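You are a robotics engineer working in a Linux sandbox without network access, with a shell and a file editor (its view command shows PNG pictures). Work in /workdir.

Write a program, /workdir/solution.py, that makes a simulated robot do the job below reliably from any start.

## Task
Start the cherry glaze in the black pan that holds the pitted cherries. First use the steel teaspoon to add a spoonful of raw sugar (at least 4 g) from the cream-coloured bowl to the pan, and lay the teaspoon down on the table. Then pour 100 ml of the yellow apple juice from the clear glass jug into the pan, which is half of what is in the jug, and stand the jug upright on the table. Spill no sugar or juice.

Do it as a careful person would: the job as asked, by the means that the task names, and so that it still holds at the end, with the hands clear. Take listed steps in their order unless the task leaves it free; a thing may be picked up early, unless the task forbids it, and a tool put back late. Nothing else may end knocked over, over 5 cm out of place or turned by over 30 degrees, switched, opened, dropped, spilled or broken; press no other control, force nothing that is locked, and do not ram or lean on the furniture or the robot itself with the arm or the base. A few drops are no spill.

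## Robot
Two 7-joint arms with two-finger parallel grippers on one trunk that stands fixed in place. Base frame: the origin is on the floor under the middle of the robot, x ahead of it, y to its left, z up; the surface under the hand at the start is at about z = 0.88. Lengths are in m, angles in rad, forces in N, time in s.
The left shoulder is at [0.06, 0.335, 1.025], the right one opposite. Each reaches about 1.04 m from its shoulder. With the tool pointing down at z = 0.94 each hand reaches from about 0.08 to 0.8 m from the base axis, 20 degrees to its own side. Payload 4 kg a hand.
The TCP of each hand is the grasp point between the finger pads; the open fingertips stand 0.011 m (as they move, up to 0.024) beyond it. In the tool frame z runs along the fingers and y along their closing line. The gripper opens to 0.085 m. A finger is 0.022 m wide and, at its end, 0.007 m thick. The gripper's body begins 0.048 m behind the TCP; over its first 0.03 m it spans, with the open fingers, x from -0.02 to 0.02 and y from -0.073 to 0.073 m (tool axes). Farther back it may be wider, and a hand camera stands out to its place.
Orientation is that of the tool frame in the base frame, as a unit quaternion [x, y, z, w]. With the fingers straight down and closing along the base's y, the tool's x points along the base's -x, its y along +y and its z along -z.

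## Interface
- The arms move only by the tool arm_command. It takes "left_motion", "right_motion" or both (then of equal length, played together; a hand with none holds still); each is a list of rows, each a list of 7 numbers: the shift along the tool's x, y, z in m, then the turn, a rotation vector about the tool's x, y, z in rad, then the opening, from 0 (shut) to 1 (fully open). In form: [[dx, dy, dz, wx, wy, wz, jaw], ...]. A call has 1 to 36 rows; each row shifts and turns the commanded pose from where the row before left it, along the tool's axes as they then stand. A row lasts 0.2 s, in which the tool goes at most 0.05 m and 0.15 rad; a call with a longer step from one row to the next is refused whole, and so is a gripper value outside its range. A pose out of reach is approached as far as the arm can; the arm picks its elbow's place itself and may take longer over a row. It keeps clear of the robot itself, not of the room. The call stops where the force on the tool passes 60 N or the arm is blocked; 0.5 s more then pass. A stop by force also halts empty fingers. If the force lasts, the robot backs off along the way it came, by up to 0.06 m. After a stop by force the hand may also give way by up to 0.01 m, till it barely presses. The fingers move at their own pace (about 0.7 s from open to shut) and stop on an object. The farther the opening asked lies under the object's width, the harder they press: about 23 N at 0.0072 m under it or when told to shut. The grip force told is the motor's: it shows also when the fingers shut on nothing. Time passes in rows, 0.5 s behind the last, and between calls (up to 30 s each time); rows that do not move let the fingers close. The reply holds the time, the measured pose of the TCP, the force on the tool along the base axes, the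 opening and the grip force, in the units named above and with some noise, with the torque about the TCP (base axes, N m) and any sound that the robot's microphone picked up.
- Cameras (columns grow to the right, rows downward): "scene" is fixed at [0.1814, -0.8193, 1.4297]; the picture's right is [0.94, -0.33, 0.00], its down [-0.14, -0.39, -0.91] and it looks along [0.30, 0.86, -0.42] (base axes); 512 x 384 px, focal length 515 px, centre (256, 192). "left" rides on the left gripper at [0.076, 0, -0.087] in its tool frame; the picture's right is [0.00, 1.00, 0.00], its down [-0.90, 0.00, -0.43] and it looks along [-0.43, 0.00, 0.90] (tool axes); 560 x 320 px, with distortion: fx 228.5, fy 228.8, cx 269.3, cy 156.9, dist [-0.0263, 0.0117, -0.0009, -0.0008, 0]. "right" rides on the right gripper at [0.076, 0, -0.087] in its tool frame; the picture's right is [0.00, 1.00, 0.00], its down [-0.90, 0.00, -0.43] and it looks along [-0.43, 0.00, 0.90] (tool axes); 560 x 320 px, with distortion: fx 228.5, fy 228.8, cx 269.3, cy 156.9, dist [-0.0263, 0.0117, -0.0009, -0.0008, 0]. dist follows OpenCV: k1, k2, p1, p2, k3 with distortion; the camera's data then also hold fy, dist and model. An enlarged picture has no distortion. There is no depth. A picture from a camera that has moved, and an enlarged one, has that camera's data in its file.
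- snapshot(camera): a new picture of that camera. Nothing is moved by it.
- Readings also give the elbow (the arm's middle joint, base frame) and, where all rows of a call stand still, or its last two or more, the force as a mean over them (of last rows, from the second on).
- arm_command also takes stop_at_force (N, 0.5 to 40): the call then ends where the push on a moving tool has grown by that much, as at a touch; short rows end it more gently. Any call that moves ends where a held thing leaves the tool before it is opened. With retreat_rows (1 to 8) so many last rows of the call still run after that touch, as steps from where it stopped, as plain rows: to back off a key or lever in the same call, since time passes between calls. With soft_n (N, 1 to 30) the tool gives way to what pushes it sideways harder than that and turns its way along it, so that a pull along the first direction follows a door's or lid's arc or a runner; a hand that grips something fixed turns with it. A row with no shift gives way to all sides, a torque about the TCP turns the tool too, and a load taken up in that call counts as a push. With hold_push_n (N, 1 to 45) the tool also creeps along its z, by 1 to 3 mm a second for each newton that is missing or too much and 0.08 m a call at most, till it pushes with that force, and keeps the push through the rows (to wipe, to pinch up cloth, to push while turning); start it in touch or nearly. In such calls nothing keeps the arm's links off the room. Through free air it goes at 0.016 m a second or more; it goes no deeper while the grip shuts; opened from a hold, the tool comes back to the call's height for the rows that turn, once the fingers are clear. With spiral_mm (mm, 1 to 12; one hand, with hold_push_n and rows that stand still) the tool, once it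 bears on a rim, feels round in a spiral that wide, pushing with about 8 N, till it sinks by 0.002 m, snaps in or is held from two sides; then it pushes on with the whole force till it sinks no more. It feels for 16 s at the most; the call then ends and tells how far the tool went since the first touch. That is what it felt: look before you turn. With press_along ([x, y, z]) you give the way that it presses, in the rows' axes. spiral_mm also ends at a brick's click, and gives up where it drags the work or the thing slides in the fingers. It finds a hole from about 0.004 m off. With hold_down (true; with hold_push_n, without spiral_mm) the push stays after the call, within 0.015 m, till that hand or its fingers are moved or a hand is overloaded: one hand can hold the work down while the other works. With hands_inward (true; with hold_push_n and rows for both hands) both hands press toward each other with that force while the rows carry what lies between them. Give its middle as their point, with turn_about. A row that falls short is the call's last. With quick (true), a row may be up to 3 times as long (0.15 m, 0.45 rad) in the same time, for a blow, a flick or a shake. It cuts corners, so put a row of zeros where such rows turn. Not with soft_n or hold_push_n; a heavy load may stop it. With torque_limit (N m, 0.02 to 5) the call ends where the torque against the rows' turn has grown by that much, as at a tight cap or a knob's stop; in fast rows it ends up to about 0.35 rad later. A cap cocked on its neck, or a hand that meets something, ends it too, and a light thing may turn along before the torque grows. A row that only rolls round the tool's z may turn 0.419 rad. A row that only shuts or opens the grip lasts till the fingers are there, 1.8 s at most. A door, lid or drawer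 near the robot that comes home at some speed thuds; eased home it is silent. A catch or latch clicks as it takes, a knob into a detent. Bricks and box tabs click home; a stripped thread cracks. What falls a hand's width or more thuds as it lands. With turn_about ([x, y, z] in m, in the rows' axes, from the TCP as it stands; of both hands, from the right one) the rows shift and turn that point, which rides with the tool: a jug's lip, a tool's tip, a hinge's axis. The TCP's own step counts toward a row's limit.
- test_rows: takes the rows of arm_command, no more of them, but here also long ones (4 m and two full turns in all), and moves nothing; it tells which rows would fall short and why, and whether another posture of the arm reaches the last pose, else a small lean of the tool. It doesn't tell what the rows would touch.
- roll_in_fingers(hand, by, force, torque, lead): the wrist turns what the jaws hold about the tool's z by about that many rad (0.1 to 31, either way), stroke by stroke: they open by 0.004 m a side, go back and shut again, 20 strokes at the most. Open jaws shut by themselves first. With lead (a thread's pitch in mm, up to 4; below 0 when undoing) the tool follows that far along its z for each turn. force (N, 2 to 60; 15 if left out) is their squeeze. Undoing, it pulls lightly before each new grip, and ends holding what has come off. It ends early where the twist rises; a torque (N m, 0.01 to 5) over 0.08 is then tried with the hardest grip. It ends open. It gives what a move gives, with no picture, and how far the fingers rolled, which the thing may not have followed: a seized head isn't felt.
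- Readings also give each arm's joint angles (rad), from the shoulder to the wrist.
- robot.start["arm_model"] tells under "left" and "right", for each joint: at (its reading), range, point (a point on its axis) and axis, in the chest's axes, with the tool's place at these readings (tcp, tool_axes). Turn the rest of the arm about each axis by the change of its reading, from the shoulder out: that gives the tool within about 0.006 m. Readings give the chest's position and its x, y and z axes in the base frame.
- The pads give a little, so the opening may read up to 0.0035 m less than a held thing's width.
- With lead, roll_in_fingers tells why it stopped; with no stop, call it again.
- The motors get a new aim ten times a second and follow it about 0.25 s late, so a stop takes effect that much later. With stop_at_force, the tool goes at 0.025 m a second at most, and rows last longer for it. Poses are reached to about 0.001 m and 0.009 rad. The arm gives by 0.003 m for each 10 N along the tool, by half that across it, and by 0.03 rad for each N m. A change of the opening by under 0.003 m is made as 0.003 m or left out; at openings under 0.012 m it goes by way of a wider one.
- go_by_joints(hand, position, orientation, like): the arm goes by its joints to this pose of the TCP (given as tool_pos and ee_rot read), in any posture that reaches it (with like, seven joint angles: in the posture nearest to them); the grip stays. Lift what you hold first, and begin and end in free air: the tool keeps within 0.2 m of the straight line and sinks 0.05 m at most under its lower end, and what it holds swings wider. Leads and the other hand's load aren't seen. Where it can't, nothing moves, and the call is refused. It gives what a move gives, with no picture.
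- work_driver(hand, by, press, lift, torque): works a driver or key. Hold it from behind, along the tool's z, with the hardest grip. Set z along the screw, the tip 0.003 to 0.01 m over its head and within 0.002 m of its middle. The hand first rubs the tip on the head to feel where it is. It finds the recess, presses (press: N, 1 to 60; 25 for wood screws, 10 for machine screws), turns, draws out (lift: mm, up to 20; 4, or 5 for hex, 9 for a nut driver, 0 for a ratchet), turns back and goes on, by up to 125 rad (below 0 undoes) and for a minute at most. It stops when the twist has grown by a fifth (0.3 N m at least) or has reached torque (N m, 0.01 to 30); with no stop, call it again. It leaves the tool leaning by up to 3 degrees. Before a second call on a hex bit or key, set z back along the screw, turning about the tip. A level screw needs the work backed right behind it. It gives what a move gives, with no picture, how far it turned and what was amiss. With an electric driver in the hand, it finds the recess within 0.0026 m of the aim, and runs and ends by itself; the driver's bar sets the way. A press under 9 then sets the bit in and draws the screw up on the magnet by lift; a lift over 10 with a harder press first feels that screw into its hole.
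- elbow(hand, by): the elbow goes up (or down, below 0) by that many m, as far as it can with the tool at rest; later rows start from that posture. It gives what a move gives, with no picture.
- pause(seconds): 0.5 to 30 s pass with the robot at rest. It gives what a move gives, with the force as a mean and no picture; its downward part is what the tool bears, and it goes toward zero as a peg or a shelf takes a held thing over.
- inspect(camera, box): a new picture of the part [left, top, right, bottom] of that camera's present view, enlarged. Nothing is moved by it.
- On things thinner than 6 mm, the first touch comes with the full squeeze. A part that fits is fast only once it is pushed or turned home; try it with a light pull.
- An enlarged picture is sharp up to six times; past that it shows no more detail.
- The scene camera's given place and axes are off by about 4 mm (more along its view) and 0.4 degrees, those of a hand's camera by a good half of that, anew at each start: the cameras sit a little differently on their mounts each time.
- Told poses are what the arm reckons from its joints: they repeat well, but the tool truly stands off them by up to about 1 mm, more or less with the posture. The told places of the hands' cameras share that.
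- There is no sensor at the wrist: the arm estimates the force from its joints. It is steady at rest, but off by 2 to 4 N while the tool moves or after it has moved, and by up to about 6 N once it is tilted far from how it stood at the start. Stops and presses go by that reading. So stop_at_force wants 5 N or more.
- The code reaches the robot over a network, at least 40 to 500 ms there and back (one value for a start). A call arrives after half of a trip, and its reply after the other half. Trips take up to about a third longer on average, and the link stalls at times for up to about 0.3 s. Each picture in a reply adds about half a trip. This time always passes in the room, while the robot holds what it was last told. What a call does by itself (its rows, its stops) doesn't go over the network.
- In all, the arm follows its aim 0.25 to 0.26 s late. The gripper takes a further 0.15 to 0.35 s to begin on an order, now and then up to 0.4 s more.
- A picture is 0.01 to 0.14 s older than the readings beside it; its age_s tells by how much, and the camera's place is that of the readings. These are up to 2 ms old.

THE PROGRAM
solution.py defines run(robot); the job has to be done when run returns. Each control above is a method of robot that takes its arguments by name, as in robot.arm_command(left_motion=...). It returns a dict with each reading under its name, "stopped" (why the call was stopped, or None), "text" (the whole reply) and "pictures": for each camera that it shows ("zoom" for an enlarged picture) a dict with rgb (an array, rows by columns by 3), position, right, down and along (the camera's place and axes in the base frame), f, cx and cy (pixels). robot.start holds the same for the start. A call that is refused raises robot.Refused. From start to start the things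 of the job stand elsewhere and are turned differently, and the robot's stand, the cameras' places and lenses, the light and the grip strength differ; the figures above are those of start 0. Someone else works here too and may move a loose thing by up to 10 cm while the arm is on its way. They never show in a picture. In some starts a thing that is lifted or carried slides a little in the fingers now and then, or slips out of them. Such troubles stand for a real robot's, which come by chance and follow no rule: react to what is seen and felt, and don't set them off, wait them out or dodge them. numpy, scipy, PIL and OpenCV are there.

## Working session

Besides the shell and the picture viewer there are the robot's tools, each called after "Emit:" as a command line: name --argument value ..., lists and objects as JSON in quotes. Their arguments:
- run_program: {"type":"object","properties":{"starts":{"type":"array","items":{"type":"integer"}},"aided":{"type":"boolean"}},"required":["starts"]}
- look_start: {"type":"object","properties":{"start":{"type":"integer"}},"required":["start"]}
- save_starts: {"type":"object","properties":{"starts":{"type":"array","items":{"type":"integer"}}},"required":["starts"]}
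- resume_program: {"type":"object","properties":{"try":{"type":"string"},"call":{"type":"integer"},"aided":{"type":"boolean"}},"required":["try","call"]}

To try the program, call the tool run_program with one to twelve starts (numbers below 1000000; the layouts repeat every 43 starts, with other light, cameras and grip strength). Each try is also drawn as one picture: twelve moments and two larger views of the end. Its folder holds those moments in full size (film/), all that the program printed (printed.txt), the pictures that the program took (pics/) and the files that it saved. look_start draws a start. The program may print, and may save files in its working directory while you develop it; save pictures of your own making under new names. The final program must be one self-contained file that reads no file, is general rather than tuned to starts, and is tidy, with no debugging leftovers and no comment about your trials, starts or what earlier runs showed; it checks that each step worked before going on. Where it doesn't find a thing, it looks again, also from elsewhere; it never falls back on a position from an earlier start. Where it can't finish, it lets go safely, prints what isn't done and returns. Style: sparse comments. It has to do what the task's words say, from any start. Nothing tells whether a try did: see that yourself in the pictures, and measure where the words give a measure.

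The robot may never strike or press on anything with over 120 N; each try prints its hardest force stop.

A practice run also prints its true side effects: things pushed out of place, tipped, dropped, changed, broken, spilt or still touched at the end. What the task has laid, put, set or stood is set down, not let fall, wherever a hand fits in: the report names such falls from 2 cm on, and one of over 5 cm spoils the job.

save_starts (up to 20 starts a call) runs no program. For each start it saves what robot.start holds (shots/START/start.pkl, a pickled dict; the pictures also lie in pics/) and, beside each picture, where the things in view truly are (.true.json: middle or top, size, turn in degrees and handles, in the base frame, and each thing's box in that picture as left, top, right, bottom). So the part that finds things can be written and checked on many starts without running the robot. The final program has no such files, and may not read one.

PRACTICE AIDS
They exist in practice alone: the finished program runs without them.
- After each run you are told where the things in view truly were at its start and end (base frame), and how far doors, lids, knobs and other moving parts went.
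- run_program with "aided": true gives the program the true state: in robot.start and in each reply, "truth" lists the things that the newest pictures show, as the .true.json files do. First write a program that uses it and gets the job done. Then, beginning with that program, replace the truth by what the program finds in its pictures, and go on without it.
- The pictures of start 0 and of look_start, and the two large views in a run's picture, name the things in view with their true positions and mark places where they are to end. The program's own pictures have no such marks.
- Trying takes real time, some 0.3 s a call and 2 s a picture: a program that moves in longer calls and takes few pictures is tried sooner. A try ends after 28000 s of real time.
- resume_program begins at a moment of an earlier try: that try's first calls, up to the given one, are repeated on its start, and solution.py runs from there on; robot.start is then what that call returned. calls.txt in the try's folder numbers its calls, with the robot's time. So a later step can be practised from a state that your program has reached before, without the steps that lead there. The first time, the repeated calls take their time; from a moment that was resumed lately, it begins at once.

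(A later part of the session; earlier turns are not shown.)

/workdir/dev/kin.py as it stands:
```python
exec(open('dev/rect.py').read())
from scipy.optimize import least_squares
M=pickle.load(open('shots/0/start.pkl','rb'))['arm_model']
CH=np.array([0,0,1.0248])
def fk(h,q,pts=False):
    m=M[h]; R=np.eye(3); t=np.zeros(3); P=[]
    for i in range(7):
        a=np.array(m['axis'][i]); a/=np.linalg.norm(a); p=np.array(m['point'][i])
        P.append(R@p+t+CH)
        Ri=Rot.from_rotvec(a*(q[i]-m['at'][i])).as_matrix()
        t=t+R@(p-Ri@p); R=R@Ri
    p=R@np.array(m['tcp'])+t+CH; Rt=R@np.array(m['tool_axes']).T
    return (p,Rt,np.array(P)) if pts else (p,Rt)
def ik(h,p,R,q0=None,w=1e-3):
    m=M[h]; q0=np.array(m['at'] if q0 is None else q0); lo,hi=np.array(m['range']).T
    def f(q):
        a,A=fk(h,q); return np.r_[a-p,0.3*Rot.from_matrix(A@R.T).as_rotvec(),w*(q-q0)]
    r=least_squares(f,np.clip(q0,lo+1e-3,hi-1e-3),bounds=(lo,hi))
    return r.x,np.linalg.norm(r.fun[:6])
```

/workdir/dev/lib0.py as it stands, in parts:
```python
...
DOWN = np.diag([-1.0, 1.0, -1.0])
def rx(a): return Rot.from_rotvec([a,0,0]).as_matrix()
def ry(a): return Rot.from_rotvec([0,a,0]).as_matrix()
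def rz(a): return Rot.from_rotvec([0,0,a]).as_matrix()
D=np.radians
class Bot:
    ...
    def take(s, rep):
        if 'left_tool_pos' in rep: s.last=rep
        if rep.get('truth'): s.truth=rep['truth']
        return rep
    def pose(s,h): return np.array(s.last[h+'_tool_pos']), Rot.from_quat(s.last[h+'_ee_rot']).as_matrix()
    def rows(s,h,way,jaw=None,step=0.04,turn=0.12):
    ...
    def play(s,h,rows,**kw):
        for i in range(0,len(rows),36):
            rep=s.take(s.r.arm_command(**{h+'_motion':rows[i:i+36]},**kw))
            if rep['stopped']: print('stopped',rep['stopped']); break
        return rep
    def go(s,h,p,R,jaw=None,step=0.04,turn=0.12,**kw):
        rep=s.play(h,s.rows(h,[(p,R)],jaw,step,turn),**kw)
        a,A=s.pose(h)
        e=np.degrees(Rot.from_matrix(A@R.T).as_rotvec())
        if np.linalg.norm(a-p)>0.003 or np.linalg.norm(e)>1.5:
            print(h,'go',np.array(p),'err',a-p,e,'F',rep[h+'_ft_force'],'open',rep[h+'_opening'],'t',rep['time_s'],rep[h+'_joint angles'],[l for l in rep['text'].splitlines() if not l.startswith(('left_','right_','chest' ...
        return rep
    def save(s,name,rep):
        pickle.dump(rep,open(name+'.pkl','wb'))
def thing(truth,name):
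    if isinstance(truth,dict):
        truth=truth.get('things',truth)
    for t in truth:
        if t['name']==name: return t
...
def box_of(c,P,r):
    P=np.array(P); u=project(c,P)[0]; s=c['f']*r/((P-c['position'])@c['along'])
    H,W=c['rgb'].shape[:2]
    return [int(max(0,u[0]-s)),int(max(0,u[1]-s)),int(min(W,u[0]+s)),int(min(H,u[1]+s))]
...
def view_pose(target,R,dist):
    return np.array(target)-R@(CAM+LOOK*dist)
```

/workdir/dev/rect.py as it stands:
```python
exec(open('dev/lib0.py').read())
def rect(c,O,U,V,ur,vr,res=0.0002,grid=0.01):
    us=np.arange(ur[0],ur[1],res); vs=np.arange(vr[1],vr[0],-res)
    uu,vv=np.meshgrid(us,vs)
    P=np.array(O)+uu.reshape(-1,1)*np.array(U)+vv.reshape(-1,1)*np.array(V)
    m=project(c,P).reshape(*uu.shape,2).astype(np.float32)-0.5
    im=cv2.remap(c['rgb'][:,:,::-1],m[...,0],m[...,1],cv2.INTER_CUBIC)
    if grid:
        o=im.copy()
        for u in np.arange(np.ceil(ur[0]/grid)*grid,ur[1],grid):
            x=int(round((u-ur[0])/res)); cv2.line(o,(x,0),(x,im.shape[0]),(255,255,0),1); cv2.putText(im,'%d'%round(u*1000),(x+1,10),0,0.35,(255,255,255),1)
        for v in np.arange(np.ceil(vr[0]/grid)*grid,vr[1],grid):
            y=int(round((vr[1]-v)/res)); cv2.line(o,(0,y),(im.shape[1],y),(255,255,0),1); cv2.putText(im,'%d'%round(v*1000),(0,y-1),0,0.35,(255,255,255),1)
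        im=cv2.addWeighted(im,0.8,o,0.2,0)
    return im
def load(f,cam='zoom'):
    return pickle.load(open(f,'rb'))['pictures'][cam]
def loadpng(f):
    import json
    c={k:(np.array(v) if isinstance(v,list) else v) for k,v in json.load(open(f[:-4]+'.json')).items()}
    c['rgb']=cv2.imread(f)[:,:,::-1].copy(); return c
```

View /workdir/start0/pics/000_scene.png

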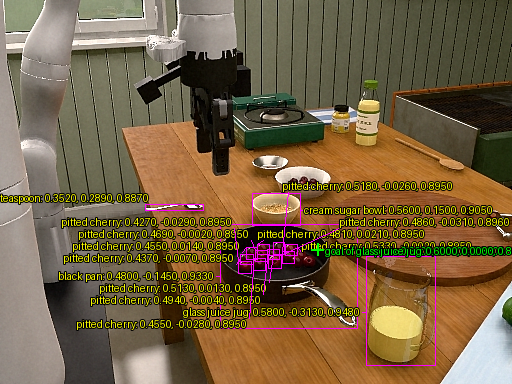

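```bash
cd /workdir && cat > dev/e7.py <<'EOF'
Z0=0.88
LIP=np.array([0.051,0,0.134])
def run(robot):
    b=Bot(robot); T=b.truth; h='right'
    j=thing(T,'glass juice jug'); pan=np.array(thing(T,'black pan')['centre'])+[0,0.095,0]; P=np.array([pan[0],pan[1],Z0])
    al=D(65); tip=(-0.0495,0.088)
    RJ=rz(D(j['yaw']+180)); J=np.array([*j['centre'][:2],Z0])+RJ@[0.014,0,0]
    Rjt=np.array([[np.sin(al),0,np.cos(al)],[0,-1,0],[np.cos(al),0,-np.sin(al)]])
    pjt=np.array([tip[0],0,tip[1]])-Rjt[:,2]*0.024
    def tool(o,R): return o+R@pjt,R@Rjt
    def bylip(l,psi,th):
        R=rz(D(psi))@ry(D(th)); return tool(np.array(l)-R@LIP,R)
    pg,Rg=tool(J,RJ)
    # observer
    Ro=rz(D(-70))@ry(D(-40))@DOWN
    b.go('left',view_pose(P+[0.03,-0.06,0.08],Ro,0.42),Ro)
    b.go(h,[pg[0]-0.1,pg[1]-0.1,1.12],rz(D(-45))@ry(D(10))@DOWN,jaw=0.6,step=0.03,turn=0.08)
    b.go(h,pg-Rg[:,2]*0.07+[0,0,0.05],Rg,jaw=0.6,step=0.03,turn=0.08)
    b.go(h,pg-Rg[:,2]*0.06,Rg,jaw=0.6,turn=0.08)
    b.go(h,pg,Rg,step=0.01)
    b.jaw[h]=0; rep=b.play(h,[[0,0,0,0,0,0,0]]*3); print('closed',rep[h+'_opening'],rep[h+'_gripper_force'],rep[h+'_ft_force'],rep[h+'_moment'])
    def obs(n,scene=False):
        rep=robot.snapshot(camera='left'); j=thing(rep['truth'],'glass juice jug'); p,R=b.pose(h)
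        Rj=R@Rjt.T; o=p-Rj@pjt
        print(n,'t',b.last['time_s'],'jug',j,'believed tilt',np.degrees(np.arccos(Rj[2,2])),'F',b.last[h+'_ft_force'],b.last[h+'_moment'])
        z=robot.inspect(camera='left',box=box_of(rep['pictures']['left'],o+Rj@[0.01,0,0.06],0.11)); z['jug']=(o,Rj); b.save(n+'_l',z)
        z=robot.snapshot(camera='right'); z['jug']=(o,Rj); b.save(n+'_r',z)
    b.go(h,*tool(J+[0,0,0.05],RJ),step=0.008)
    psi=115
    L=P+[0.02,-0.035,0]
    R0=rz(D(105)); 
    b.go(h,*tool(J+[-0.01,0.05,0.06],R0),step=0.01,turn=0.05); obs('p0')
    b.go(h,*bylip(L+[0.01,-0.03,0.15],psi,35),step=0.01,turn=0.05); obs('p35')
    for th,z in [(50,0.12),(54,0.115),(57,0.11),(60,0.105),(63,0.10),(66,0.10),(69,0.097),(72,0.095)]:
        b.go(h,*bylip(L+[0,0,z],psi,th),step=0.005,turn=0.02 if th>50 else 0.04); 
        obs('p%d'%th); rep=b.take(robot.pause(seconds=3)); print(rep['text'])
    obs('p72b')
    b.go(h,*bylip(L+[0,0,0.12],psi,50),step=0.01,turn=0.08)
    b.go(h,*bylip(L+[0.01,-0.03,0.15],psi,35),step=0.01,turn=0.05)
    b.go(h,*tool(J+[-0.01,0.05,0.06],R0),step=0.01,turn=0.05); obs('q0')
    b.go(h,*tool(J+[0,0,0.05],RJ),step=0.01,turn=0.05)
    b.go(h,*tool(J+[0,0,0.006],RJ),step=0.008)
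    robot.pause(seconds=0.5)
    rep=b.go(h,*tool(J+[0,0,-0.006],RJ),step=0.0008,stop_at_force=6); print(rep['text']); print(b.pose(h)[0]-pg)
    b.jaw[h]=0.6; b.play(h,[[0,0,0,0,0,0,0.6]]*3)
    b.go(h,pg-Rg[:,2]*0.06,Rg); obs('end')
    b.go(h,pg-Rg[:,2]*0.06+[0,-0.05,0.1],Rg)
EOF
cat dev/lib0.py dev/e7.py > solution.py
```

```text
(no output)
```

Emit:
run_program --starts '[1]' --aided true

```text
start 1: the program ran to its end; ended at 88 s after 74 calls; force stops 0; side effects: none; picture: runs/012_start1/film.png
truly, at the start (base frame, m): teaspoon middle [0.397, 0.4, 0.887], turned -88.0 degrees; cream sugar bowl middle [0.61, 0.2, 0.905], turned -90.0 degrees; black pan middle [0.53, -0.095, 0.933], turned -90.0 degrees; wooden table top [0.65, 0.05, 0.88], turned -90.0 degrees; glass juice jug middle [0.63, -0.263, 0.948], turned -90.0 degrees; pitted cherry middle [0.505, 0.064, 0.895], turned 32.0 degrees; pitted cherry middle [0.487, 0.043, 0.895], turned -30.0 degrees; pitted cherry middle [0.531, 0.071, 0.895], turned -51.0 degrees; pitted cherry middle [0.477, 0.021, 0.895], turned -2.0 degrees; pitted cherry middle [0.519, 0.048, 0.895], turned -103.0 degrees; pitted cherry middle [0.505, 0.022, 0.895], turned -78.0 degrees; pitted cherry middle [0.563, 0.063, 0.895], turned -143.0 degrees; pitted cherry middle [0.544, 0.046, 0.895], turned 180.0 degrees; pitted cherry middle [0.536, 0.019, 0.896], turned -159.0 degrees; pitted cherry middle [0.583, 0.048, 0.895], turned 102.0 degrees; pitted cherry middle [0.568, 0.024, 0.895], turned 127.0 degrees
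truly, at the end (base frame, m): teaspoon middle [0.397, 0.4, 0.887], turned -88.0 degrees; cream sugar bowl middle [0.61, 0.2, 0.905], turned -90.0 degrees; black pan middle [0.53, -0.095, 0.933], turned -90.0 degrees; wooden table top [0.65, 0.05, 0.88], turned -90.0 degrees; glass juice jug middle [0.63, -0.261, 0.948], turned -90.0 degrees; pitted cherry middle [0.533, 0.049, 0.895], turned 94.0 degrees; pitted cherry middle [0.507, 0.042, 0.895], turned -71.0 degrees; pitted cherry middle [0.453, 0.022, 0.896], turned 32.0 degrees; lime middle [0.8, -0.345, 0.924], turned -87.0 degrees; pitted cherry middle [0.526, 0.028, 0.895], turned -147.0 degrees; pitted cherry middle [0.563, 0.043, 0.895], turned -140.0 degrees; lime middle [0.814, -0.421, 0.925], turned -90.0 degrees; pitted cherry middle [0.594, 0.055, 0.895], turned 95.0 degrees; pitted cherry middle [0.465, -0.001, 0.895], turned -20.0 degrees; pitted cherry middle [0.489, -0.002, 0.895], turned -9.0 degrees; pitted cherry middle [0.555, 0.003, 0.896], turned -63.0 degrees
0.055, 1.3041]
chest position: [0.0001, -0.0, 1.0248]
chest axes: [[1.0, 0.0, -0.0001], [0.0, 1.0, 0.0], [0.0001, 0.0, 1.0]]
p72b t 67.9 jug {'name': 'glass juice jug', 'centre': [0.585, -0.11, 1.016], 'size': [0.13, 0.084, 0.136], 'yaw': -66.0, 'tilt': 71, 'foot_top_z': [0.932, 1.099], 'handles': [[0.584, -0.11, 1.078]]} believed tilt 71.78144494032858 F [2.9, 0.9, -6.6] [-0.3, 0.44, -0.47]
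q0 t 75.0 jug {'name': 'glass juice jug', 'centre': [0.623, -0.213, 1.008], 'size': [0.13, 0.084, 0.136], 'yaw': -75.0, 'tilt': 0, 'foot_top_z': [0.94, 1.076], 'handles': [[0.639, -0.27, 1.028]]} believed tilt 0.23198591949874126 F [-1.0, 1.0, -4.7] [-0.24, -0.23, -0.25]
stopped stopped in row 12 (right hand): the force on the tool changed by as much as was asked; the commanded pose now lies on the row's line, as far along as the tool got
right go [ 0.63   -0.3086  0.9838] err [ 0.0003 -0.0007  0.0054] [0.5583 0.009  0.3338] F [0.0, -0.7, -1.2] open 0.0116 t 83.1 [-0.026, 0.726, 0.358, 1.101, -0.656, 1.522, 1.983] ["right joints allow a turn about the tool's z of: [5.236, -1.222]", "stopped in row 12 (right hand): the force on the tool changed by as much as was asked; the commanded pose now lies on the row's line, as far along as the tool got"]
time_s: 83.1
left_tool_pos: [0.4679, 0.1919, 1.1167]
left_ee_rot: [0.538, 0.77, -0.195, 0.281]
left_ft_force: [-0.2, -0.9, 0.4]
left_moment: [-0.1, 0.2, -0.07]
left_opening: 0.0852
left_gripper_force: 0.1
left_joint angles: [-0.74, 1.276, -2.377, 1.744, 1.094, 1.559, 3.056]
left_elbow: [0.345, 0.613, 1.1508]
right_tool_pos: [0.6303, -0.3093, 0.9892]
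right_ee_rot: [0.688, 0.692, 0.156, -0.157]
right_ft_force: [0.0, -0.7, -1.2]
right_moment: [0.04, -0.11, -0.17]
right_opening: 0.0116
right_gripper_force: 43.8
right_joint angles: [-0.026, 0.726, 0.358, 1.101, -0.656, 1.522, 1.983]
right_elbow: [0.3409, -0.3429, 1.3379]
right joints allow a turn about the tool's z of: [5.236, -1.222]
chest position: [0.0, -0.0, 1.0248]
chest axes: [[1.0, 0.0, 0.0], [0.0, 1.0, 0.0], [0.0, 0.0, 1.0]]
stopped in row 12 (right hand): the force on the tool changed by as much as was asked; the commanded pose now lies on the row's line, as far along as the tool got
[ 0.0003 -0.0007 -0.0006]
end t 86.1 jug {'name': 'glass juice jug', 'centre': [0.63, -0.261, 0.948], 'size': [0.13, 0.084, 0.136], 'yaw': -90.0, 'tilt': 0, 'foot_top_z': [0.88, 1.016], 'handles': [[0.63, -0.32, 0.968]]} believed tilt 0.28514094192846884 F [-0.7, 2.3, -1.3] [-0.15, 0.05, -0.13]
```

```bash
cd /workdir && grep -E "^(p[0-9]|q0|end|closed)|sound|microph" runs/012_start1/printed.txt | cut -c1-260; ls runs/012_start1/pics | head -60; python3 - <<'EOF'
import pickle,cv2,numpy as np
ims=[]
for n in ['p0','p50','p54','p57','p60','p63','p66','p69','p72','p72b','q0','end']:
    im=pickle.load(open(f'runs/012_start1/{n}_l.pkl','rb'))['pictures']['zoom']['rgb'][:,:,::-1].copy()
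    im=im[:,110:450].copy(); cv2.putText(im,n,(5,20),0,0.7,(0,255,255),2); ims.append(im)
print([i.shape for i in ims])
cv2.imwrite('v/pour.png',np.vstack([np.hstack(ims[i:i+4]) for i in range(0,12,4)]))
EOF
```

```text
closed 0.0116 43.9 [-2.2, -0.9, -0.5] [0.25, -0.18, -0.41]
p0 t 20.6 jug {'name': 'glass juice jug', 'centre': [0.624, -0.212, 1.008], 'size': [0.13, 0.084, 0.136], 'yaw': -75.0, 'tilt': 1, 'foot_top_z': [0.939, 1.077], 'handles': [[0.639, -0.269, 1.027]]} believed tilt 0.3759841856250104 F [1.1, -0.6, -6.0] [0.01, 0.
p35 t 24.4 jug {'name': 'glass juice jug', 'centre': [0.598, -0.147, 1.013], 'size': [0.13, 0.084, 0.136], 'yaw': -65.0, 'tilt': 35, 'foot_top_z': [0.921, 1.106], 'handles': [[0.614, -0.18, 1.063]]} believed tilt 34.96155055538213 F [0.5, 1.5, -6.5] [-0.39, 0.
p50 t 27.4 jug {'name': 'glass juice jug', 'centre': [0.589, -0.118, 1.006], 'size': [0.13, 0.084, 0.136], 'yaw': -65.0, 'tilt': 49, 'foot_top_z': [0.912, 1.099], 'handles': [[0.598, -0.139, 1.064]]} believed tilt 49.86606424562048 F [3.6, 0.2, -6.0] [-0.2, 0.
p54 t 32.8 jug {'name': 'glass juice jug', 'centre': [0.589, -0.117, 1.008], 'size': [0.13, 0.084, 0.136], 'yaw': -65.0, 'tilt': 54, 'foot_top_z': [0.916, 1.101], 'handles': [[0.596, -0.134, 1.068]]} believed tilt 54.29021601045368 F [2.0, -0.4, -6.0] [-0.12, 
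p57 t 38.0 jug {'name': 'glass juice jug', 'centre': [0.588, -0.117, 1.008], 'size': [0.13, 0.084, 0.136], 'yaw': -65.0, 'tilt': 56, 'foot_top_z': [0.916, 1.1], 'handles': [[0.595, -0.131, 1.068]]} believed tilt 56.68183950925406 F [4.4, 0.1, -4.8] [-0.04, 0.7
p60 t 43.1 jug {'name': 'glass juice jug', 'centre': [0.588, -0.116, 1.007], 'size': [0.13, 0.084, 0.136], 'yaw': -65.0, 'tilt': 60, 'foot_top_z': [0.916, 1.097], 'handles': [[0.593, -0.127, 1.068]]} believed tilt 60.033497663418814 F [4.2, 1.4, -7.2] [-0.39, 
p63 t 48.3 jug {'name': 'glass juice jug', 'centre': [0.587, -0.115, 1.008], 'size': [0.13, 0.084, 0.136], 'yaw': -65.0, 'tilt': 63, 'foot_top_z': [0.919, 1.097], 'handles': [[0.591, -0.123, 1.069]]} believed tilt 63.29057622807047 F [1.2, 0.4, -5.7] [-0.03, 0
p66 t 53.6 jug {'name': 'glass juice jug', 'centre': [0.587, -0.113, 1.011], 'size': [0.13, 0.084, 0.136], 'yaw': -66.0, 'tilt': 66, 'foot_top_z': [0.924, 1.099], 'handles': [[0.589, -0.119, 1.073]]} believed tilt 65.96464465682028 F [2.5, 2.1, -9.0] [-0.73, 0
p69 t 58.8 jug {'name': 'glass juice jug', 'centre': [0.586, -0.112, 1.013], 'size': [0.13, 0.084, 0.136], 'yaw': -65.0, 'tilt': 69, 'foot_top_z': [0.928, 1.099], 'handles': [[0.587, -0.114, 1.076]]} believed tilt 69.0751307835035 F [3.5, 2.1, -5.5] [-0.44, 0.
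p72 t 63.9 jug {'name': 'glass juice jug', 'centre': [0.585, -0.11, 1.015], 'size': [0.13, 0.084, 0.136], 'yaw': -66.0, 'tilt': 71, 'foot_top_z': [0.932, 1.099], 'handles': [[0.585, -0.11, 1.078]]} believed tilt 71.78144494032858 F [3.0, 0.9, -6.9] [-0.29, 0.4
p72b t 67.9 jug {'name': 'glass juice jug', 'centre': [0.585, -0.11, 1.016], 'size': [0.13, 0.084, 0.136], 'yaw': -66.0, 'tilt': 71, 'foot_top_z': [0.932, 1.099], 'handles': [[0.584, -0.11, 1.078]]} believed tilt 71.78144494032858 F [2.9, 0.9, -6.6] [-0.3, 0.4
q0 t 75.0 jug {'name': 'glass juice jug', 'centre': [0.623, -0.213, 1.008], 'size': [0.13, 0.084, 0.136], 'yaw': -75.0, 'tilt': 0, 'foot_top_z': [0.94, 1.076], 'handles': [[0.639, -0.27, 1.028]]} believed tilt 0.23198591949874126 F [-1.0, 1.0, -4.7] [-0.24, -0
end t 86.1 jug {'name': 'glass juice jug', 'centre': [0.63, -0.261, 0.948], 'size': [0.13, 0.084, 0.136], 'yaw': -90.0, 'tilt': 0, 'foot_top_z': [0.88, 1.016], 'handles': [[0.63, -0.32, 0.968]]} believed tilt 0.28514094192846884 F [-0.7, 2.3, -1.3] [-0.15, 0.0
000_left.json
000_left.png
000_right.json
000_right.png
000_scene.json
000_scene.png
012_left.json
012_left.png
013_zoom.json
013_zoom.png
014_right.json
014_right.png
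017_left.json
017_left.png
018_zoom.json
018_zoom.png
019_right.json
019_right.png
021_left.json
021_left.png
022_zoom.json
022_zoom.png
023_right.json
023_right.png
027_left.json
027_left.png
028_zoom.json
028_zoom.png
029_right.json
029_right.png
033_left.json
033_left.png
034_zoom.json
034_zoom.png
035_right.json
035_right.png
039_left.json
039_left.png
040_zoom.json
040_zoom.png
041_right.json
041_right.png
045_left.json
045_left.png
046_zoom.json
046_zoom.png
047_right.json
047_right.png
051_left.json
051_left.png
052_zoom.json
052_zoom.png
053_right.json
053_right.png
057_left.json
057_left.png
058_zoom.json
058_zoom.png
059_right.json
059_right.png
[(318, 340, 3), (318, 340, 3), (318, 340, 3), (318, 340, 3), (318, 340, 3), (318, 340, 3), (318, 340, 3), (318, 340, 3), (318, 340, 3), (318, 340, 3), (318, 340, 3), (318, 340, 3)]
```

View /workdir/v/pour.png

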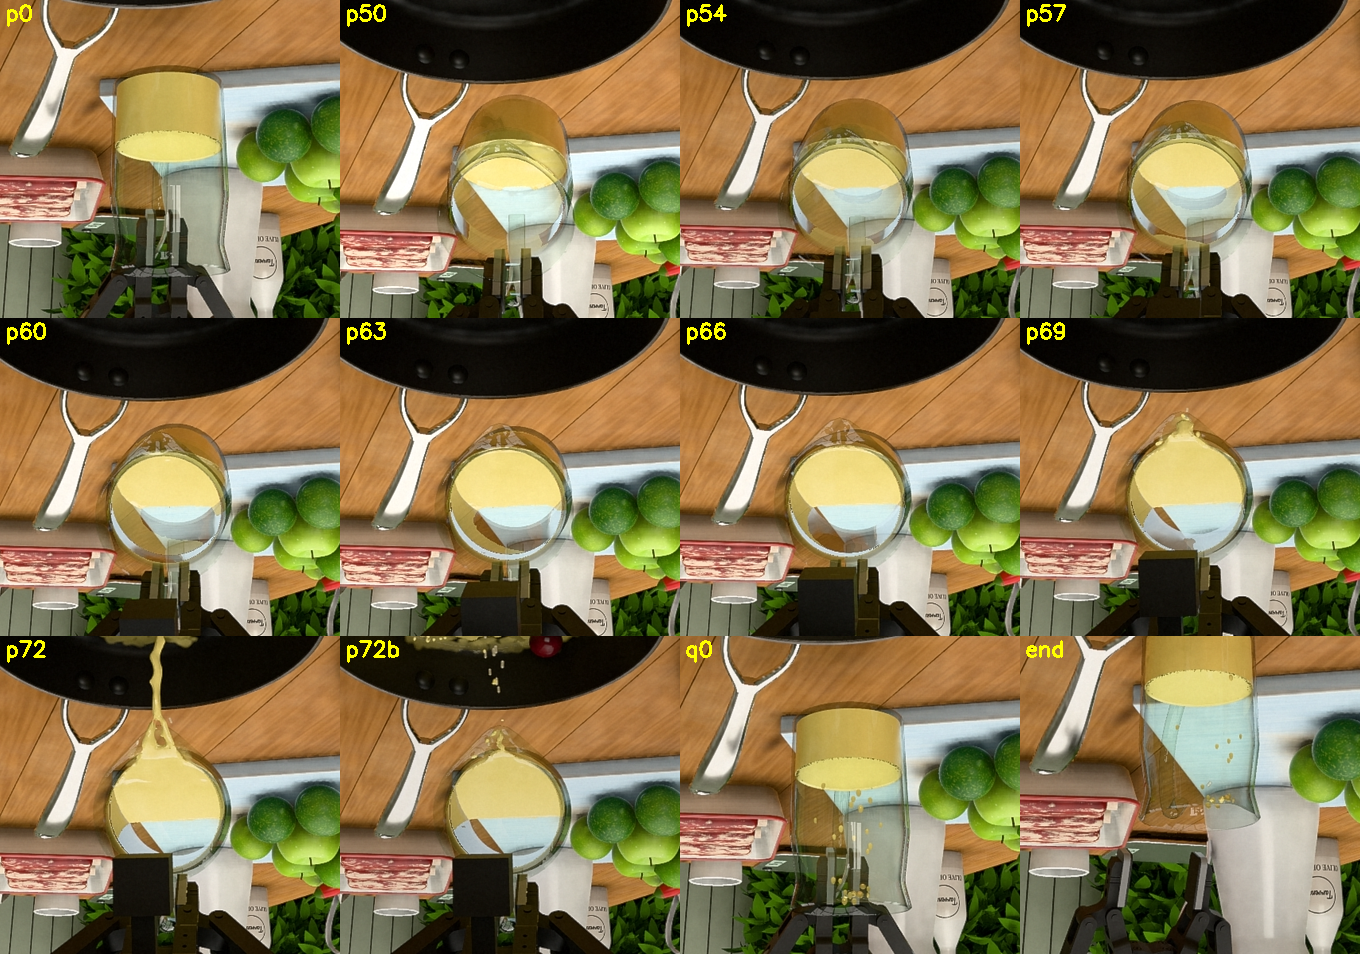

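```bash
cd /workdir && python3 - <<'EOF'
exec(open('dev/rect.py').read())
ims=[]
for n in ['p0','q0']:
    z=pickle.load(open(f'runs/012_start1/{n}_l.pkl','rb')); c=z['pictures']['zoom']; o,Rj=z['jug']
    v=o-c['position']; v[2]=0; v/=np.linalg.norm(v); U=np.cross(v,[0,0,1])
    print(c['position'],o,c['f'])
    ims.append(rect(c,o,U,[0,0,1],(-0.055,0.055),(-0.03,0.10),0.0002))
cv2.imwrite('v/lev.png',np.hstack(ims))
ims=[]
for n in ['p0','p50','p60','p66','p69','p72','p72b','q0']:
    im=pickle.load(open(f'runs/012_start1/{n}_r.pkl','rb'))['pictures']['right']['rgb'][:,:,::-1].copy()
    im=im[:,100:440].copy(); cv2.putText(im,n,(5,20),0,0.7,(0,255,255),2); ims.append(im)
cv2.imwrite('v/pour.png',np.vstack([np.hstack(ims[i:i+4]) for i in range(0,8,4)]))
EOF
```

```text
[0.428  0.2997 1.1347] [ 0.6204 -0.1983  0.9408] 762.1
[0.428  0.2997 1.1347] [ 0.6197 -0.2001  0.9391] 770.3
```

View /workdir/v/lev.png

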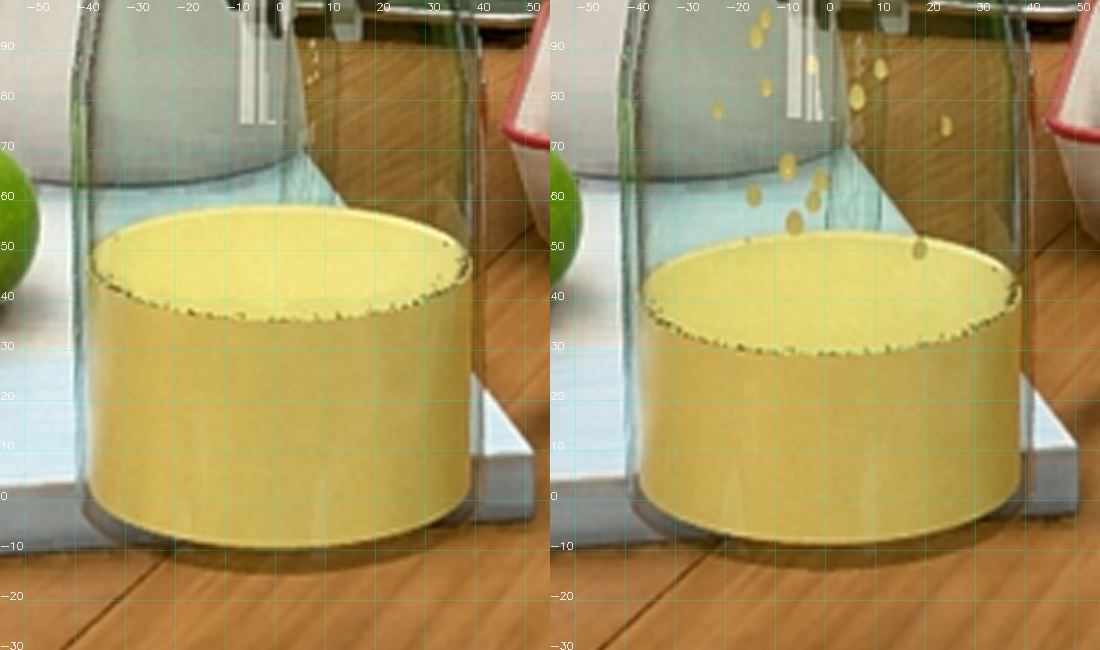

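View /workdir/v/pour.png

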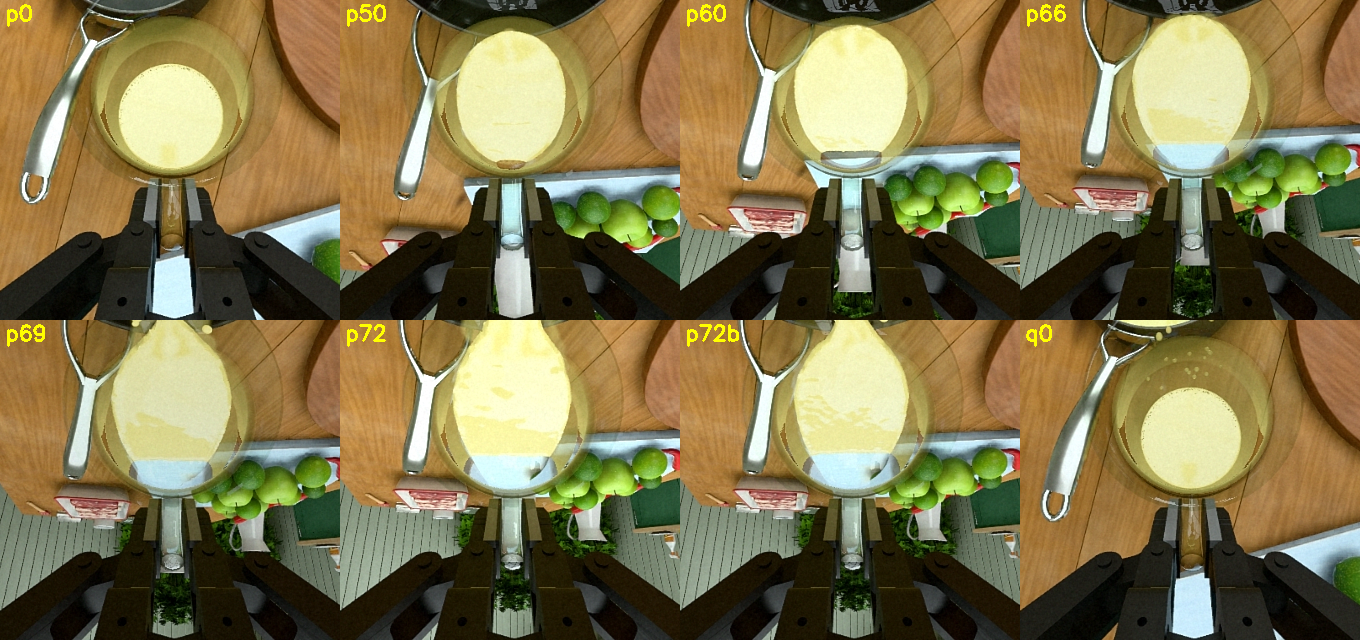

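```bash
cd /workdir && cat > dev/vol.py <<'EOF'
import numpy as np
Z=np.array([0.005,0.085,0.100,0.117,0.135]); R=np.array([0.0385,0.0385,0.0365,0.034,0.037])
def held(th,head):
    t=np.radians(th); z=np.linspace(0.005,0.117,200); r=np.interp(z,Z,R)
    H=0.117*np.cos(t)-0.034*np.sin(t)+head
    x0=np.clip((z*np.cos(t)-H)/np.sin(t),-r,r)
    A=r*r*np.arccos(x0/r)-x0*np.sqrt(r*r-x0*x0)
    return np.trapezoid(A,z)*1e6
if __name__=='__main__':
    for h in (0,0.003,0.004,0.005): print(h,[(t,round(held(t,h))) for t in (60,64,66,68,70,72,74,76,78,80,82,84)])
EOF
python3 dev/vol.py; python3 - <<'EOF'
exec(open('dev/kin.py').read())
d=pickle.load(open('shots/0/start.pkl','rb')); print([k for k in d if k!='pictures'])
print(M['left']['range'],M['right']['range'])
print(d['text'])
P=[pickle.load(open(f'shots/{s}/start.pkl','rb')) for s in range(43)]
for h in ('left','right'):
    a=np.array([p[h+'_tool_pos'] for p in P]); print(h,a.min(0),a.max(0))
    a=np.array([p[h+'_joint angles'] for p in P]); print(h,a.min(0),a.max(0))
a=np.array([p['pictures']['scene']['position'] for p in P]); print(a)
EOF
```

```text
0 [(60, 245), (64, 205), (66, 186), (68, 167), (70, 149), (72, 131), (74, 114), (76, 98), (78, 82), (80, 68), (82, 54), (84, 41)]
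0.003 [(60, 270), (64, 230), (66, 211), (68, 192), (70, 173), (72, 154), (74, 137), (76, 120), (78, 103), (80, 88), (82, 73), (84, 59)]
0.004 [(60, 278), (64, 239), (66, 219), (68, 200), (70, 181), (72, 162), (74, 144), (76, 127), (78, 110), (80, 95), (82, 79), (84, 65)]
0.005 [(60, 286), (64, 247), (66, 228), (68, 208), (70, 189), (72, 170), (74, 152), (76, 135), (78, 118), (80, 102), (82, 86), (84, 72)]
['stopped', 'text', 'time_s', 'left_tool_pos', 'left_ee_rot', 'left_ft_force', 'left_moment', 'left_opening', 'left_gripper_force', 'left_joint angles', 'left_elbow', 'right_tool_pos', 'right_ee_rot', 'right_ft_force', 'right_moment', 'right_opening', 'right_gripper_force', 'right_joint angles', 'right_elbow', 'chest position', 'chest axes', 'arm_model']
[[-3.05433, 3.05433], [-2.19911, 2.19911], [-3.05433, 3.05433], [0.03491, 2.53073], [-3.05433, 3.05433], [-2.04204, 2.04204], [-3.05433, 3.05433]] [[-3.05433, 3.05433], [-2.19911, 2.19911], [-3.05433, 3.05433], [0.03491, 2.53073], [-3.05433, 3.05433], [-2.04204, 2.04204], [-3.05433, 3.05433]]
time_s: 0.0
left_tool_pos: [0.4319, 0.1584, 1.1458]
left_ee_rot: [-0.001, 1.0, 0.0, 0.001]
left_ft_force: [0.0, 0.0, 0.0]
left_moment: [0.0, 0.0, 0.0]
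left_opening: 0.0852
left_gripper_force: 0.1
left_joint angles: [0.03, 0.274, -0.569, 1.262, 0.148, 1.644, 2.569]
left_elbow: [0.1709, 0.3332, 1.431]
right_tool_pos: [0.3406, -0.1597, 1.1777]
right_ee_rot: [0.001, 1.0, 0.0, 0.0]
right_ft_force: [0.0, 0.0, 0.0]
right_moment: [0.0, 0.0, 0.0]
right_opening: 0.0852
right_gripper_force: 0.1
right_joint angles: [0.557, 0.04, 0.016, 1.396, -0.002, 1.705, 2.601]
right_elbow: [0.0769, -0.3261, 1.4451]
chest position: [0.0, -0.0001, 1.0248]
chest axes: [[1.0, -0.0002, 0.0], [0.0002, 1.0, 0.0], [0.0, 0.0, 1.0]]
left [0.3034 0.1075 1.1442] [0.4319 0.2684 1.2482]
left [-0.761 -0.506 -1.511  1.162  0.     1.604  2.309] [2.185 0.38  1.194 1.456 0.51  1.957 2.841]
right [ 0.3333 -0.2093  1.1444] [ 0.4352 -0.0682  1.2237]
right [-0.497  0.03  -1.133  1.199 -0.003  1.611  2.433] [0.684 0.295 0.024 1.401 0.257 1.857 2.651]
[[ 0.1814 -0.8193  1.4297]
 [ 1.1428  0.534   1.425 ]
 [ 0.0624  0.8167  1.3012]
 [ 0.5777  0.8291  1.437 ]
 [ 1.0879 -0.509   1.3481]
 [ 1.6121 -0.0498  1.2705]
 [ 1.287  -0.2158  1.4241]
 [ 1.0386 -0.579   1.2958]
 [ 0.1422  0.7254  1.3506]
 [ 0.674  -0.766   1.2015]
 [ 1.2723 -0.1311  1.4113]
 [ 1.2836  0.0044  1.3817]
 [ 0.0536  0.7871  1.3474]
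 [ 1.2036 -0.2978  1.3053]
 [ 0.8032 -0.7598  1.4063]
 [ 0.9872  0.4827  1.3887]
 [ 1.2492  0.1256  1.3837]
 [ 1.2466 -0.2111  1.3501]
 [ 1.2311  0.153   1.3646]
 [ 1.1857 -0.3762  1.3794]
 [ 1.3119 -0.2575  1.2323]
 [ 1.2772  0.1294  1.2101]
 [ 1.0809  0.4495  1.4382]
 [ 0.7344  0.7615  1.2742]
 [ 1.14    0.4569  1.3829]
 [ 1.3621  0.756   1.3069]
 [ 0.9982 -0.5266  1.3807]
 [ 1.16    0.4572  1.4203]
 [ 1.2153 -0.3426  1.444 ]
 [ 0.5436 -0.7843  1.3667]
 [ 1.3602 -0.1402  1.2621]
 [ 1.2348 -0.2553  1.3449]
 [ 1.3006 -0.6641  1.4297]
 [ 1.1757  0.3455  1.3176]
 [ 1.2788  0.2181  1.2622]
 [ 0.0606 -0.7564  1.2477]
 [ 1.2535  0.0726  1.3035]
 [ 1.0177 -0.5793  1.4531]
 [ 0.5752  0.8503  1.2122]
 [ 0.6832  0.7978  1.2281]
 [ 1.2893  0.0463  1.3629]
 [ 1.2392  0.1371  1.3301]
 [ 1.2145 -0.0614  1.3017]]
```

```bash
cd /workdir && cat > dev/e8.py <<'EOF'
Z0=0.88; FL=np.diag([1.,-1,-1])
LIP=np.array([0.051,0,0.134]); TIP=np.array([0.070,0,0.0095])
LEAN=D(10); GU=-0.024
def run(robot):
    b=Bot(robot); known={}
    def note(T):
        for t in T or []: known[t['name']]=t
    note(b.truth)
    def look(name,cam,target=None,r=None,**extra):
        rep=robot.snapshot(camera=cam); note(rep.get('truth'))
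        d=dict(cam=rep['pictures'][cam],known=dict(known),seen=[t['name'] for t in rep['truth']],state={k:v for k,v in b.last.items() if k.startswith(('left','right','time'))},**extra)
        if target is not None: d['zoom']=robot.inspect(camera=cam,box=box_of(d['cam'],target,r))['pictures']['zoom']
        pickle.dump(d,open(name+'.pkl','wb')); return d
    def panc():
        t=known['black pan']; a=D(t['yaw']); return np.array([t['centre'][0]-0.095*np.cos(a),t['centre'][1]-0.095*np.sin(a),Z0])
    def bowlc(): return np.array([*known['cream sugar bowl']['centre'][:2],Z0])
    def yaw_of(h): R=b.pose(h)[1]; return np.arctan2(-R[0,1]*-1,-R[1,1]*1)
    def swing(h,p,R,jaw=None,**kw):
        # left hand: heading kept within 147..507 degrees
        p0,R0=b.pose(h); hd=lambda Q:(np.arctan2(Q[0,1],-Q[1,1])-D(147))%(2*np.pi)
        a0=b.head; a1=hd(R); n=int(abs(a1-a0)/D(60))+1
        way=[(p0+(np.array(p)-p0)*k/n, rz((a1-a0)*(k/n-1))@R) for k in range(1,n+1)]
        b.head=a1
        b.play(h,b.rows(h,way,jaw,turn=0.14)); return b.go(h,p,R,**kw)
    b.head=D(33)
    b.go('right',[0.33,-0.48,1.20],rz(D(-45))@DOWN); look('r_park','right')
    h='left'
    b.go(h,[0.40,0.28,1.17],DOWN); look('l_survey',h)
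    def grasp():
        sp=known['teaspoon']; S=np.array([*sp['centre'][:2],Z0]); RS=rz(D(sp['yaw'])); Rg=RS@ry(-LEAN)@FL
        return S,RS,S+RS@[GU,0,0.011*np.sin(LEAN)]-Rg[:,2]*0.0235,Rg
    for k in range(4):
        S,RS,pg,Rg=grasp()
        swing(h,pg+[0,0,0.10],Rg,jaw=1.0); look('l_spoon_hi%d'%k,h,S,0.09)
        if np.linalg.norm(grasp()[0]-S)>0.003: print('SPOON MOVED at hi',grasp()[0]-S); continue
        b.go(h,pg+[0,0,0.03],Rg,jaw=0.5); look('l_spoon_lo%d'%k,h)
        if np.linalg.norm(grasp()[0]-S)>0.003: print('SPOON MOVED at lo',grasp()[0]-S); b.go(h,pg+[0,0,0.10],Rg); continue
        break
    b.go(h,pg+[0,0,0.005],Rg,jaw=0.3); robot.pause(seconds=0.5)
    rep=b.play(h,b.rows(h,[(pg+[0,0,-0.005],Rg)],step=0.0006),stop_at_force=6)
    p,R=b.pose(h); print('touch',p-pg)
    b.go(h,p+[0,0,0.0008],Rg)
    b.jaw[h]=0; rep=b.play(h,[[0,0,0,0,0,0,0]]*3); print('grip',rep['left_opening'],rep['left_gripper_force'],rep['left_ft_force'])
    p,R=b.pose(h); pg=p; Rts=R.T@RS; pts=R.T@(S-p)
    def held(n,cam=h):
        d=look(n,h,held=(pts,Rts)); p,R=b.pose(h); s=known['teaspoon']
        e=R@Rts; ex=p+R@(pts+Rts@[0,0,0.007])
        print(n,'t',b.last['time_s'],'seen' if 'teaspoon' in d['seen'] else 'UNSEEN','spoon off',(e.T@(np.array(s['centre'])-ex)*1000).round(1),'tilt',s['tilt'],round(np.degrees(np.arccos(min(1,e[2,2])))),'open',b.last['left_opening'])
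    held('l_grip')
    b.go(h,p+[0,0,0.10],Rg,step=0.02); held('l_held')
    def tool_for(tip,yaw,pitch,roll=0):
        Rs=rz(D(yaw))@ry(D(pitch))@rx(D(roll)); o=np.array(tip)-Rs@TIP; Rt=Rs@Rts.T
        return o-Rt@pts,Rt
    sy=-105; d=np.array([np.cos(D(sy)),np.sin(D(sy)),0])
    def bp(x,z,pit): return tool_for(bowlc()+d*x+[0,0,z],sy,pit)
    B=bowlc(); swing(h,*bp(0.075,0.13,0)); held('l_bowl_hi')
    if np.linalg.norm(bowlc()-B)>0.003: print('BOWL MOVED',bowlc()-B)
    b.go(h,*bp(-0.015,0.09,35)); B=bowlc(); held('l_bowl_mid')
    b.go(h,*bp(-0.022,0.048,55),step=0.02); held('l_bowl_lo')
    if np.linalg.norm(bowlc()-B)>0.003: print('BOWL MOVED',bowlc()-B); b.go(h,*bp(-0.015,0.09,35)); b.go(h,*bp(-0.022,0.048,55),step=0.02)
    b.play(h,b.rows(h,[bp(-0.016,0.014,55),bp(0.008,0.011,38),bp(0.028,0.015,26),bp(0.036,0.030,15),bp(0.036,0.055,2),bp(0.036,0.085,0)],step=0.004,turn=0.05)); held('l_full')
    P=panc()
    b.go(h,*tool_for(P+d*0.03+[0,0,0.09],sy,0),step=0.01); held('l_pan')
    if np.linalg.norm(panc()-P)>0.003: print('PAN MOVED',panc()-P); P=panc(); b.go(h,*tool_for(P+d*0.03+[0,0,0.09],sy,0),step=0.01)
    b.play(h,b.rows(h,[tool_for(P+d*0.02+[0,0,0.055],-115,20),tool_for(P+[0,0,0.045],-130,45),tool_for(P+[0,0,0.045],-150,72)],step=0.01,turn=0.08))
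    b.go(h,*tool_for(P+[0,0,0.045],-150,72)); held('l_dump')
    b.play(h,b.rows(h,[tool_for(P+[0,0,0.07],-130,40),tool_for(P+[0,0,0.11],sy,0)],step=0.03)); held('l_empty')
    swing(h,pg+[0,0,0.10],Rg); held('l_back')
    b.go(h,pg+[0,0,0.004],Rg,step=0.02); robot.pause(seconds=0.5)
    rep=b.play(h,b.rows(h,[(pg+[0,0,-0.005],Rg)],step=0.0006),stop_at_force=6); p,R=b.pose(h); print('lay touch',p-pg)
    b.jaw[h]=0.3; b.play(h,[[0,0,0,0,0,0,0.3]]*3)
    b.go(h,pg+[0,0,0.10],Rg,step=0.02); b.jaw[h]=1; b.play(h,[[0,0,0,0,0,0,1]]); look('l_laid',h,S,0.09)
    Ro=rz(D(-90))@ry(D(-30))@DOWN
    Ro=rz(D(90))@ry(D(50))@DOWN if False else Ro
    swing(h,view_pose(P+[0,-0.03,0.05],Ro,0.55),Ro); look('l_watch',h,P+[0,0,0.04],0.16)
    h='right'
    al=D(65); tip=(-0.0495,0.088)
    Rjt=np.array([[np.sin(al),0,np.cos(al)],[0,-1,0],[np.cos(al),0,-np.sin(al)]])
    pjt=np.array([tip[0],0,tip[1]])-Rjt[:,2]*0.024
    def tool(o,R): return o+R@pjt,R@Rjt
    def bylip(l,psi,th):
        R=rz(D(psi))@ry(D(th)); return tool(np.array(l)-R@LIP,R)
    def jug():
        j=known['glass juice jug']; RJ=rz(D(j['yaw']+180)); return np.array([*j['centre'][:2],Z0])+RJ@[0.014,0,0],RJ
    b.go(h,[0.45,-0.38,1.16],rz(D(-60))@ry(D(10))@DOWN); look('r_survey',h,jug()[0]+[0,0,0.06],0.12)
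    for k in range(4):
        J,RJ=jug(); pg,Rg=tool(J,RJ)
        b.go(h,pg-Rg[:,2]*0.12,Rg,jaw=0.8,step=0.03,turn=0.08); look('r_jug_hi%d'%k,h,J+[0,0,0.1],0.1)
        if np.linalg.norm(jug()[0]-J)>0.003: print('JUG MOVED at hi',jug()[0]-J); continue
        b.go(h,pg-Rg[:,2]*0.06,Rg,jaw=0.6,turn=0.08); look('r_jug_lo%d'%k,h)
        if np.linalg.norm(jug()[0]-J)>0.003: print('JUG MOVED at lo',jug()[0]-J); b.go(h,pg-Rg[:,2]*0.12,Rg); continue
        break
    b.go(h,pg,Rg,step=0.01)
    b.jaw[h]=0; rep=b.play(h,[[0,0,0,0,0,0,0]]*3); print('closed',rep[h+'_opening'],rep[h+'_gripper_force'])
    def obs(n,side=True):
        p,R=b.pose(h); Rj=R@Rjt.T; o=p-Rj@pjt
        if side: look('l_'+n,'left',o+Rj@[0,0,0.05],0.09,jug=(o,Rj))
        look('r_'+n,h,o+Rj@[0,0,0.04],0.065,jug=(o,Rj)); j=known['glass juice jug']
        print(n,'t',b.last['time_s'],'jug off',(Rj.T@(np.array(j['centre'])-o-Rj@[-0.014,0,0.068])*1000).round(1),'tilt',j['tilt'],round(np.degrees(np.arccos(min(1,Rj[2,2]))),1),'yaw',j['yaw'],b.last['right_opening'])
    obs('gripped')
    b.go(h,*tool(J+[0,0,0.05],RJ),step=0.008)
    psi=115; P=panc(); L=P+[0.02,-0.035,0]
    rest=tool(P+[0.09,-0.19,0.06],rz(D(105)))
    b.go(h,*rest,step=0.01,turn=0.05); robot.pause(seconds=1); obs('lev0')
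    for i,last in enumerate([77,80]):
        b.go(h,*bylip(L+[0.01,-0.03,0.15],psi,35),step=0.01,turn=0.05); obs('t35_%d'%i)
        if np.linalg.norm(panc()-P)>0.003: print('PAN MOVED',panc()-P); P=panc(); L=P+[0.02,-0.035,0]
        b.play(h,b.rows(h,[bylip(L+[0,0,0.115],psi,55),bylip(L+[0,0,0.098],psi,66)],step=0.008,turn=0.05))
        b.play(h,b.rows(h,[bylip(L+[0,0,0.088],psi,last)],step=0.008,turn=0.008)); robot.pause(seconds=3); b.go(h,*bylip(L+[0,0,0.088],psi,last)); obs('pour%d'%i)
        b.play(h,b.rows(h,[bylip(L+[0,0,0.098],psi,66),bylip(L+[0,0,0.115],psi,55)],step=0.01,turn=0.06)); robot.pause(seconds=1)
        b.play(h,b.rows(h,[bylip(L+[0.01,-0.03,0.15],psi,35),rest],step=0.01,turn=0.05)); robot.pause(seconds=1.5); obs('lev%d'%(i+1))
    b.go(h,*tool(J+[0,0,0.05],RJ),step=0.01,turn=0.05)
    b.go(h,*tool(J+[0,0,0.006],RJ),step=0.008)
    robot.pause(seconds=0.5)
    rep=b.play(h,b.rows(h,[tool(J+[0,0,-0.008],RJ)],step=0.0008),stop_at_force=6); print('set',b.pose(h)[0]-pg)
    b.jaw[h]=0.6; b.play(h,[[0,0,0,0,0,0,0.6]]*3)
    b.go(h,pg-Rg[:,2]*0.12,Rg,step=0.02); look('r_end',h,J+[0,0,0.1],0.1); look('l_end','left',J+[0,0,0.05],0.09)
EOF
cat dev/lib0.py dev/e8.py > solution.py
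```

```text
(no output)
```

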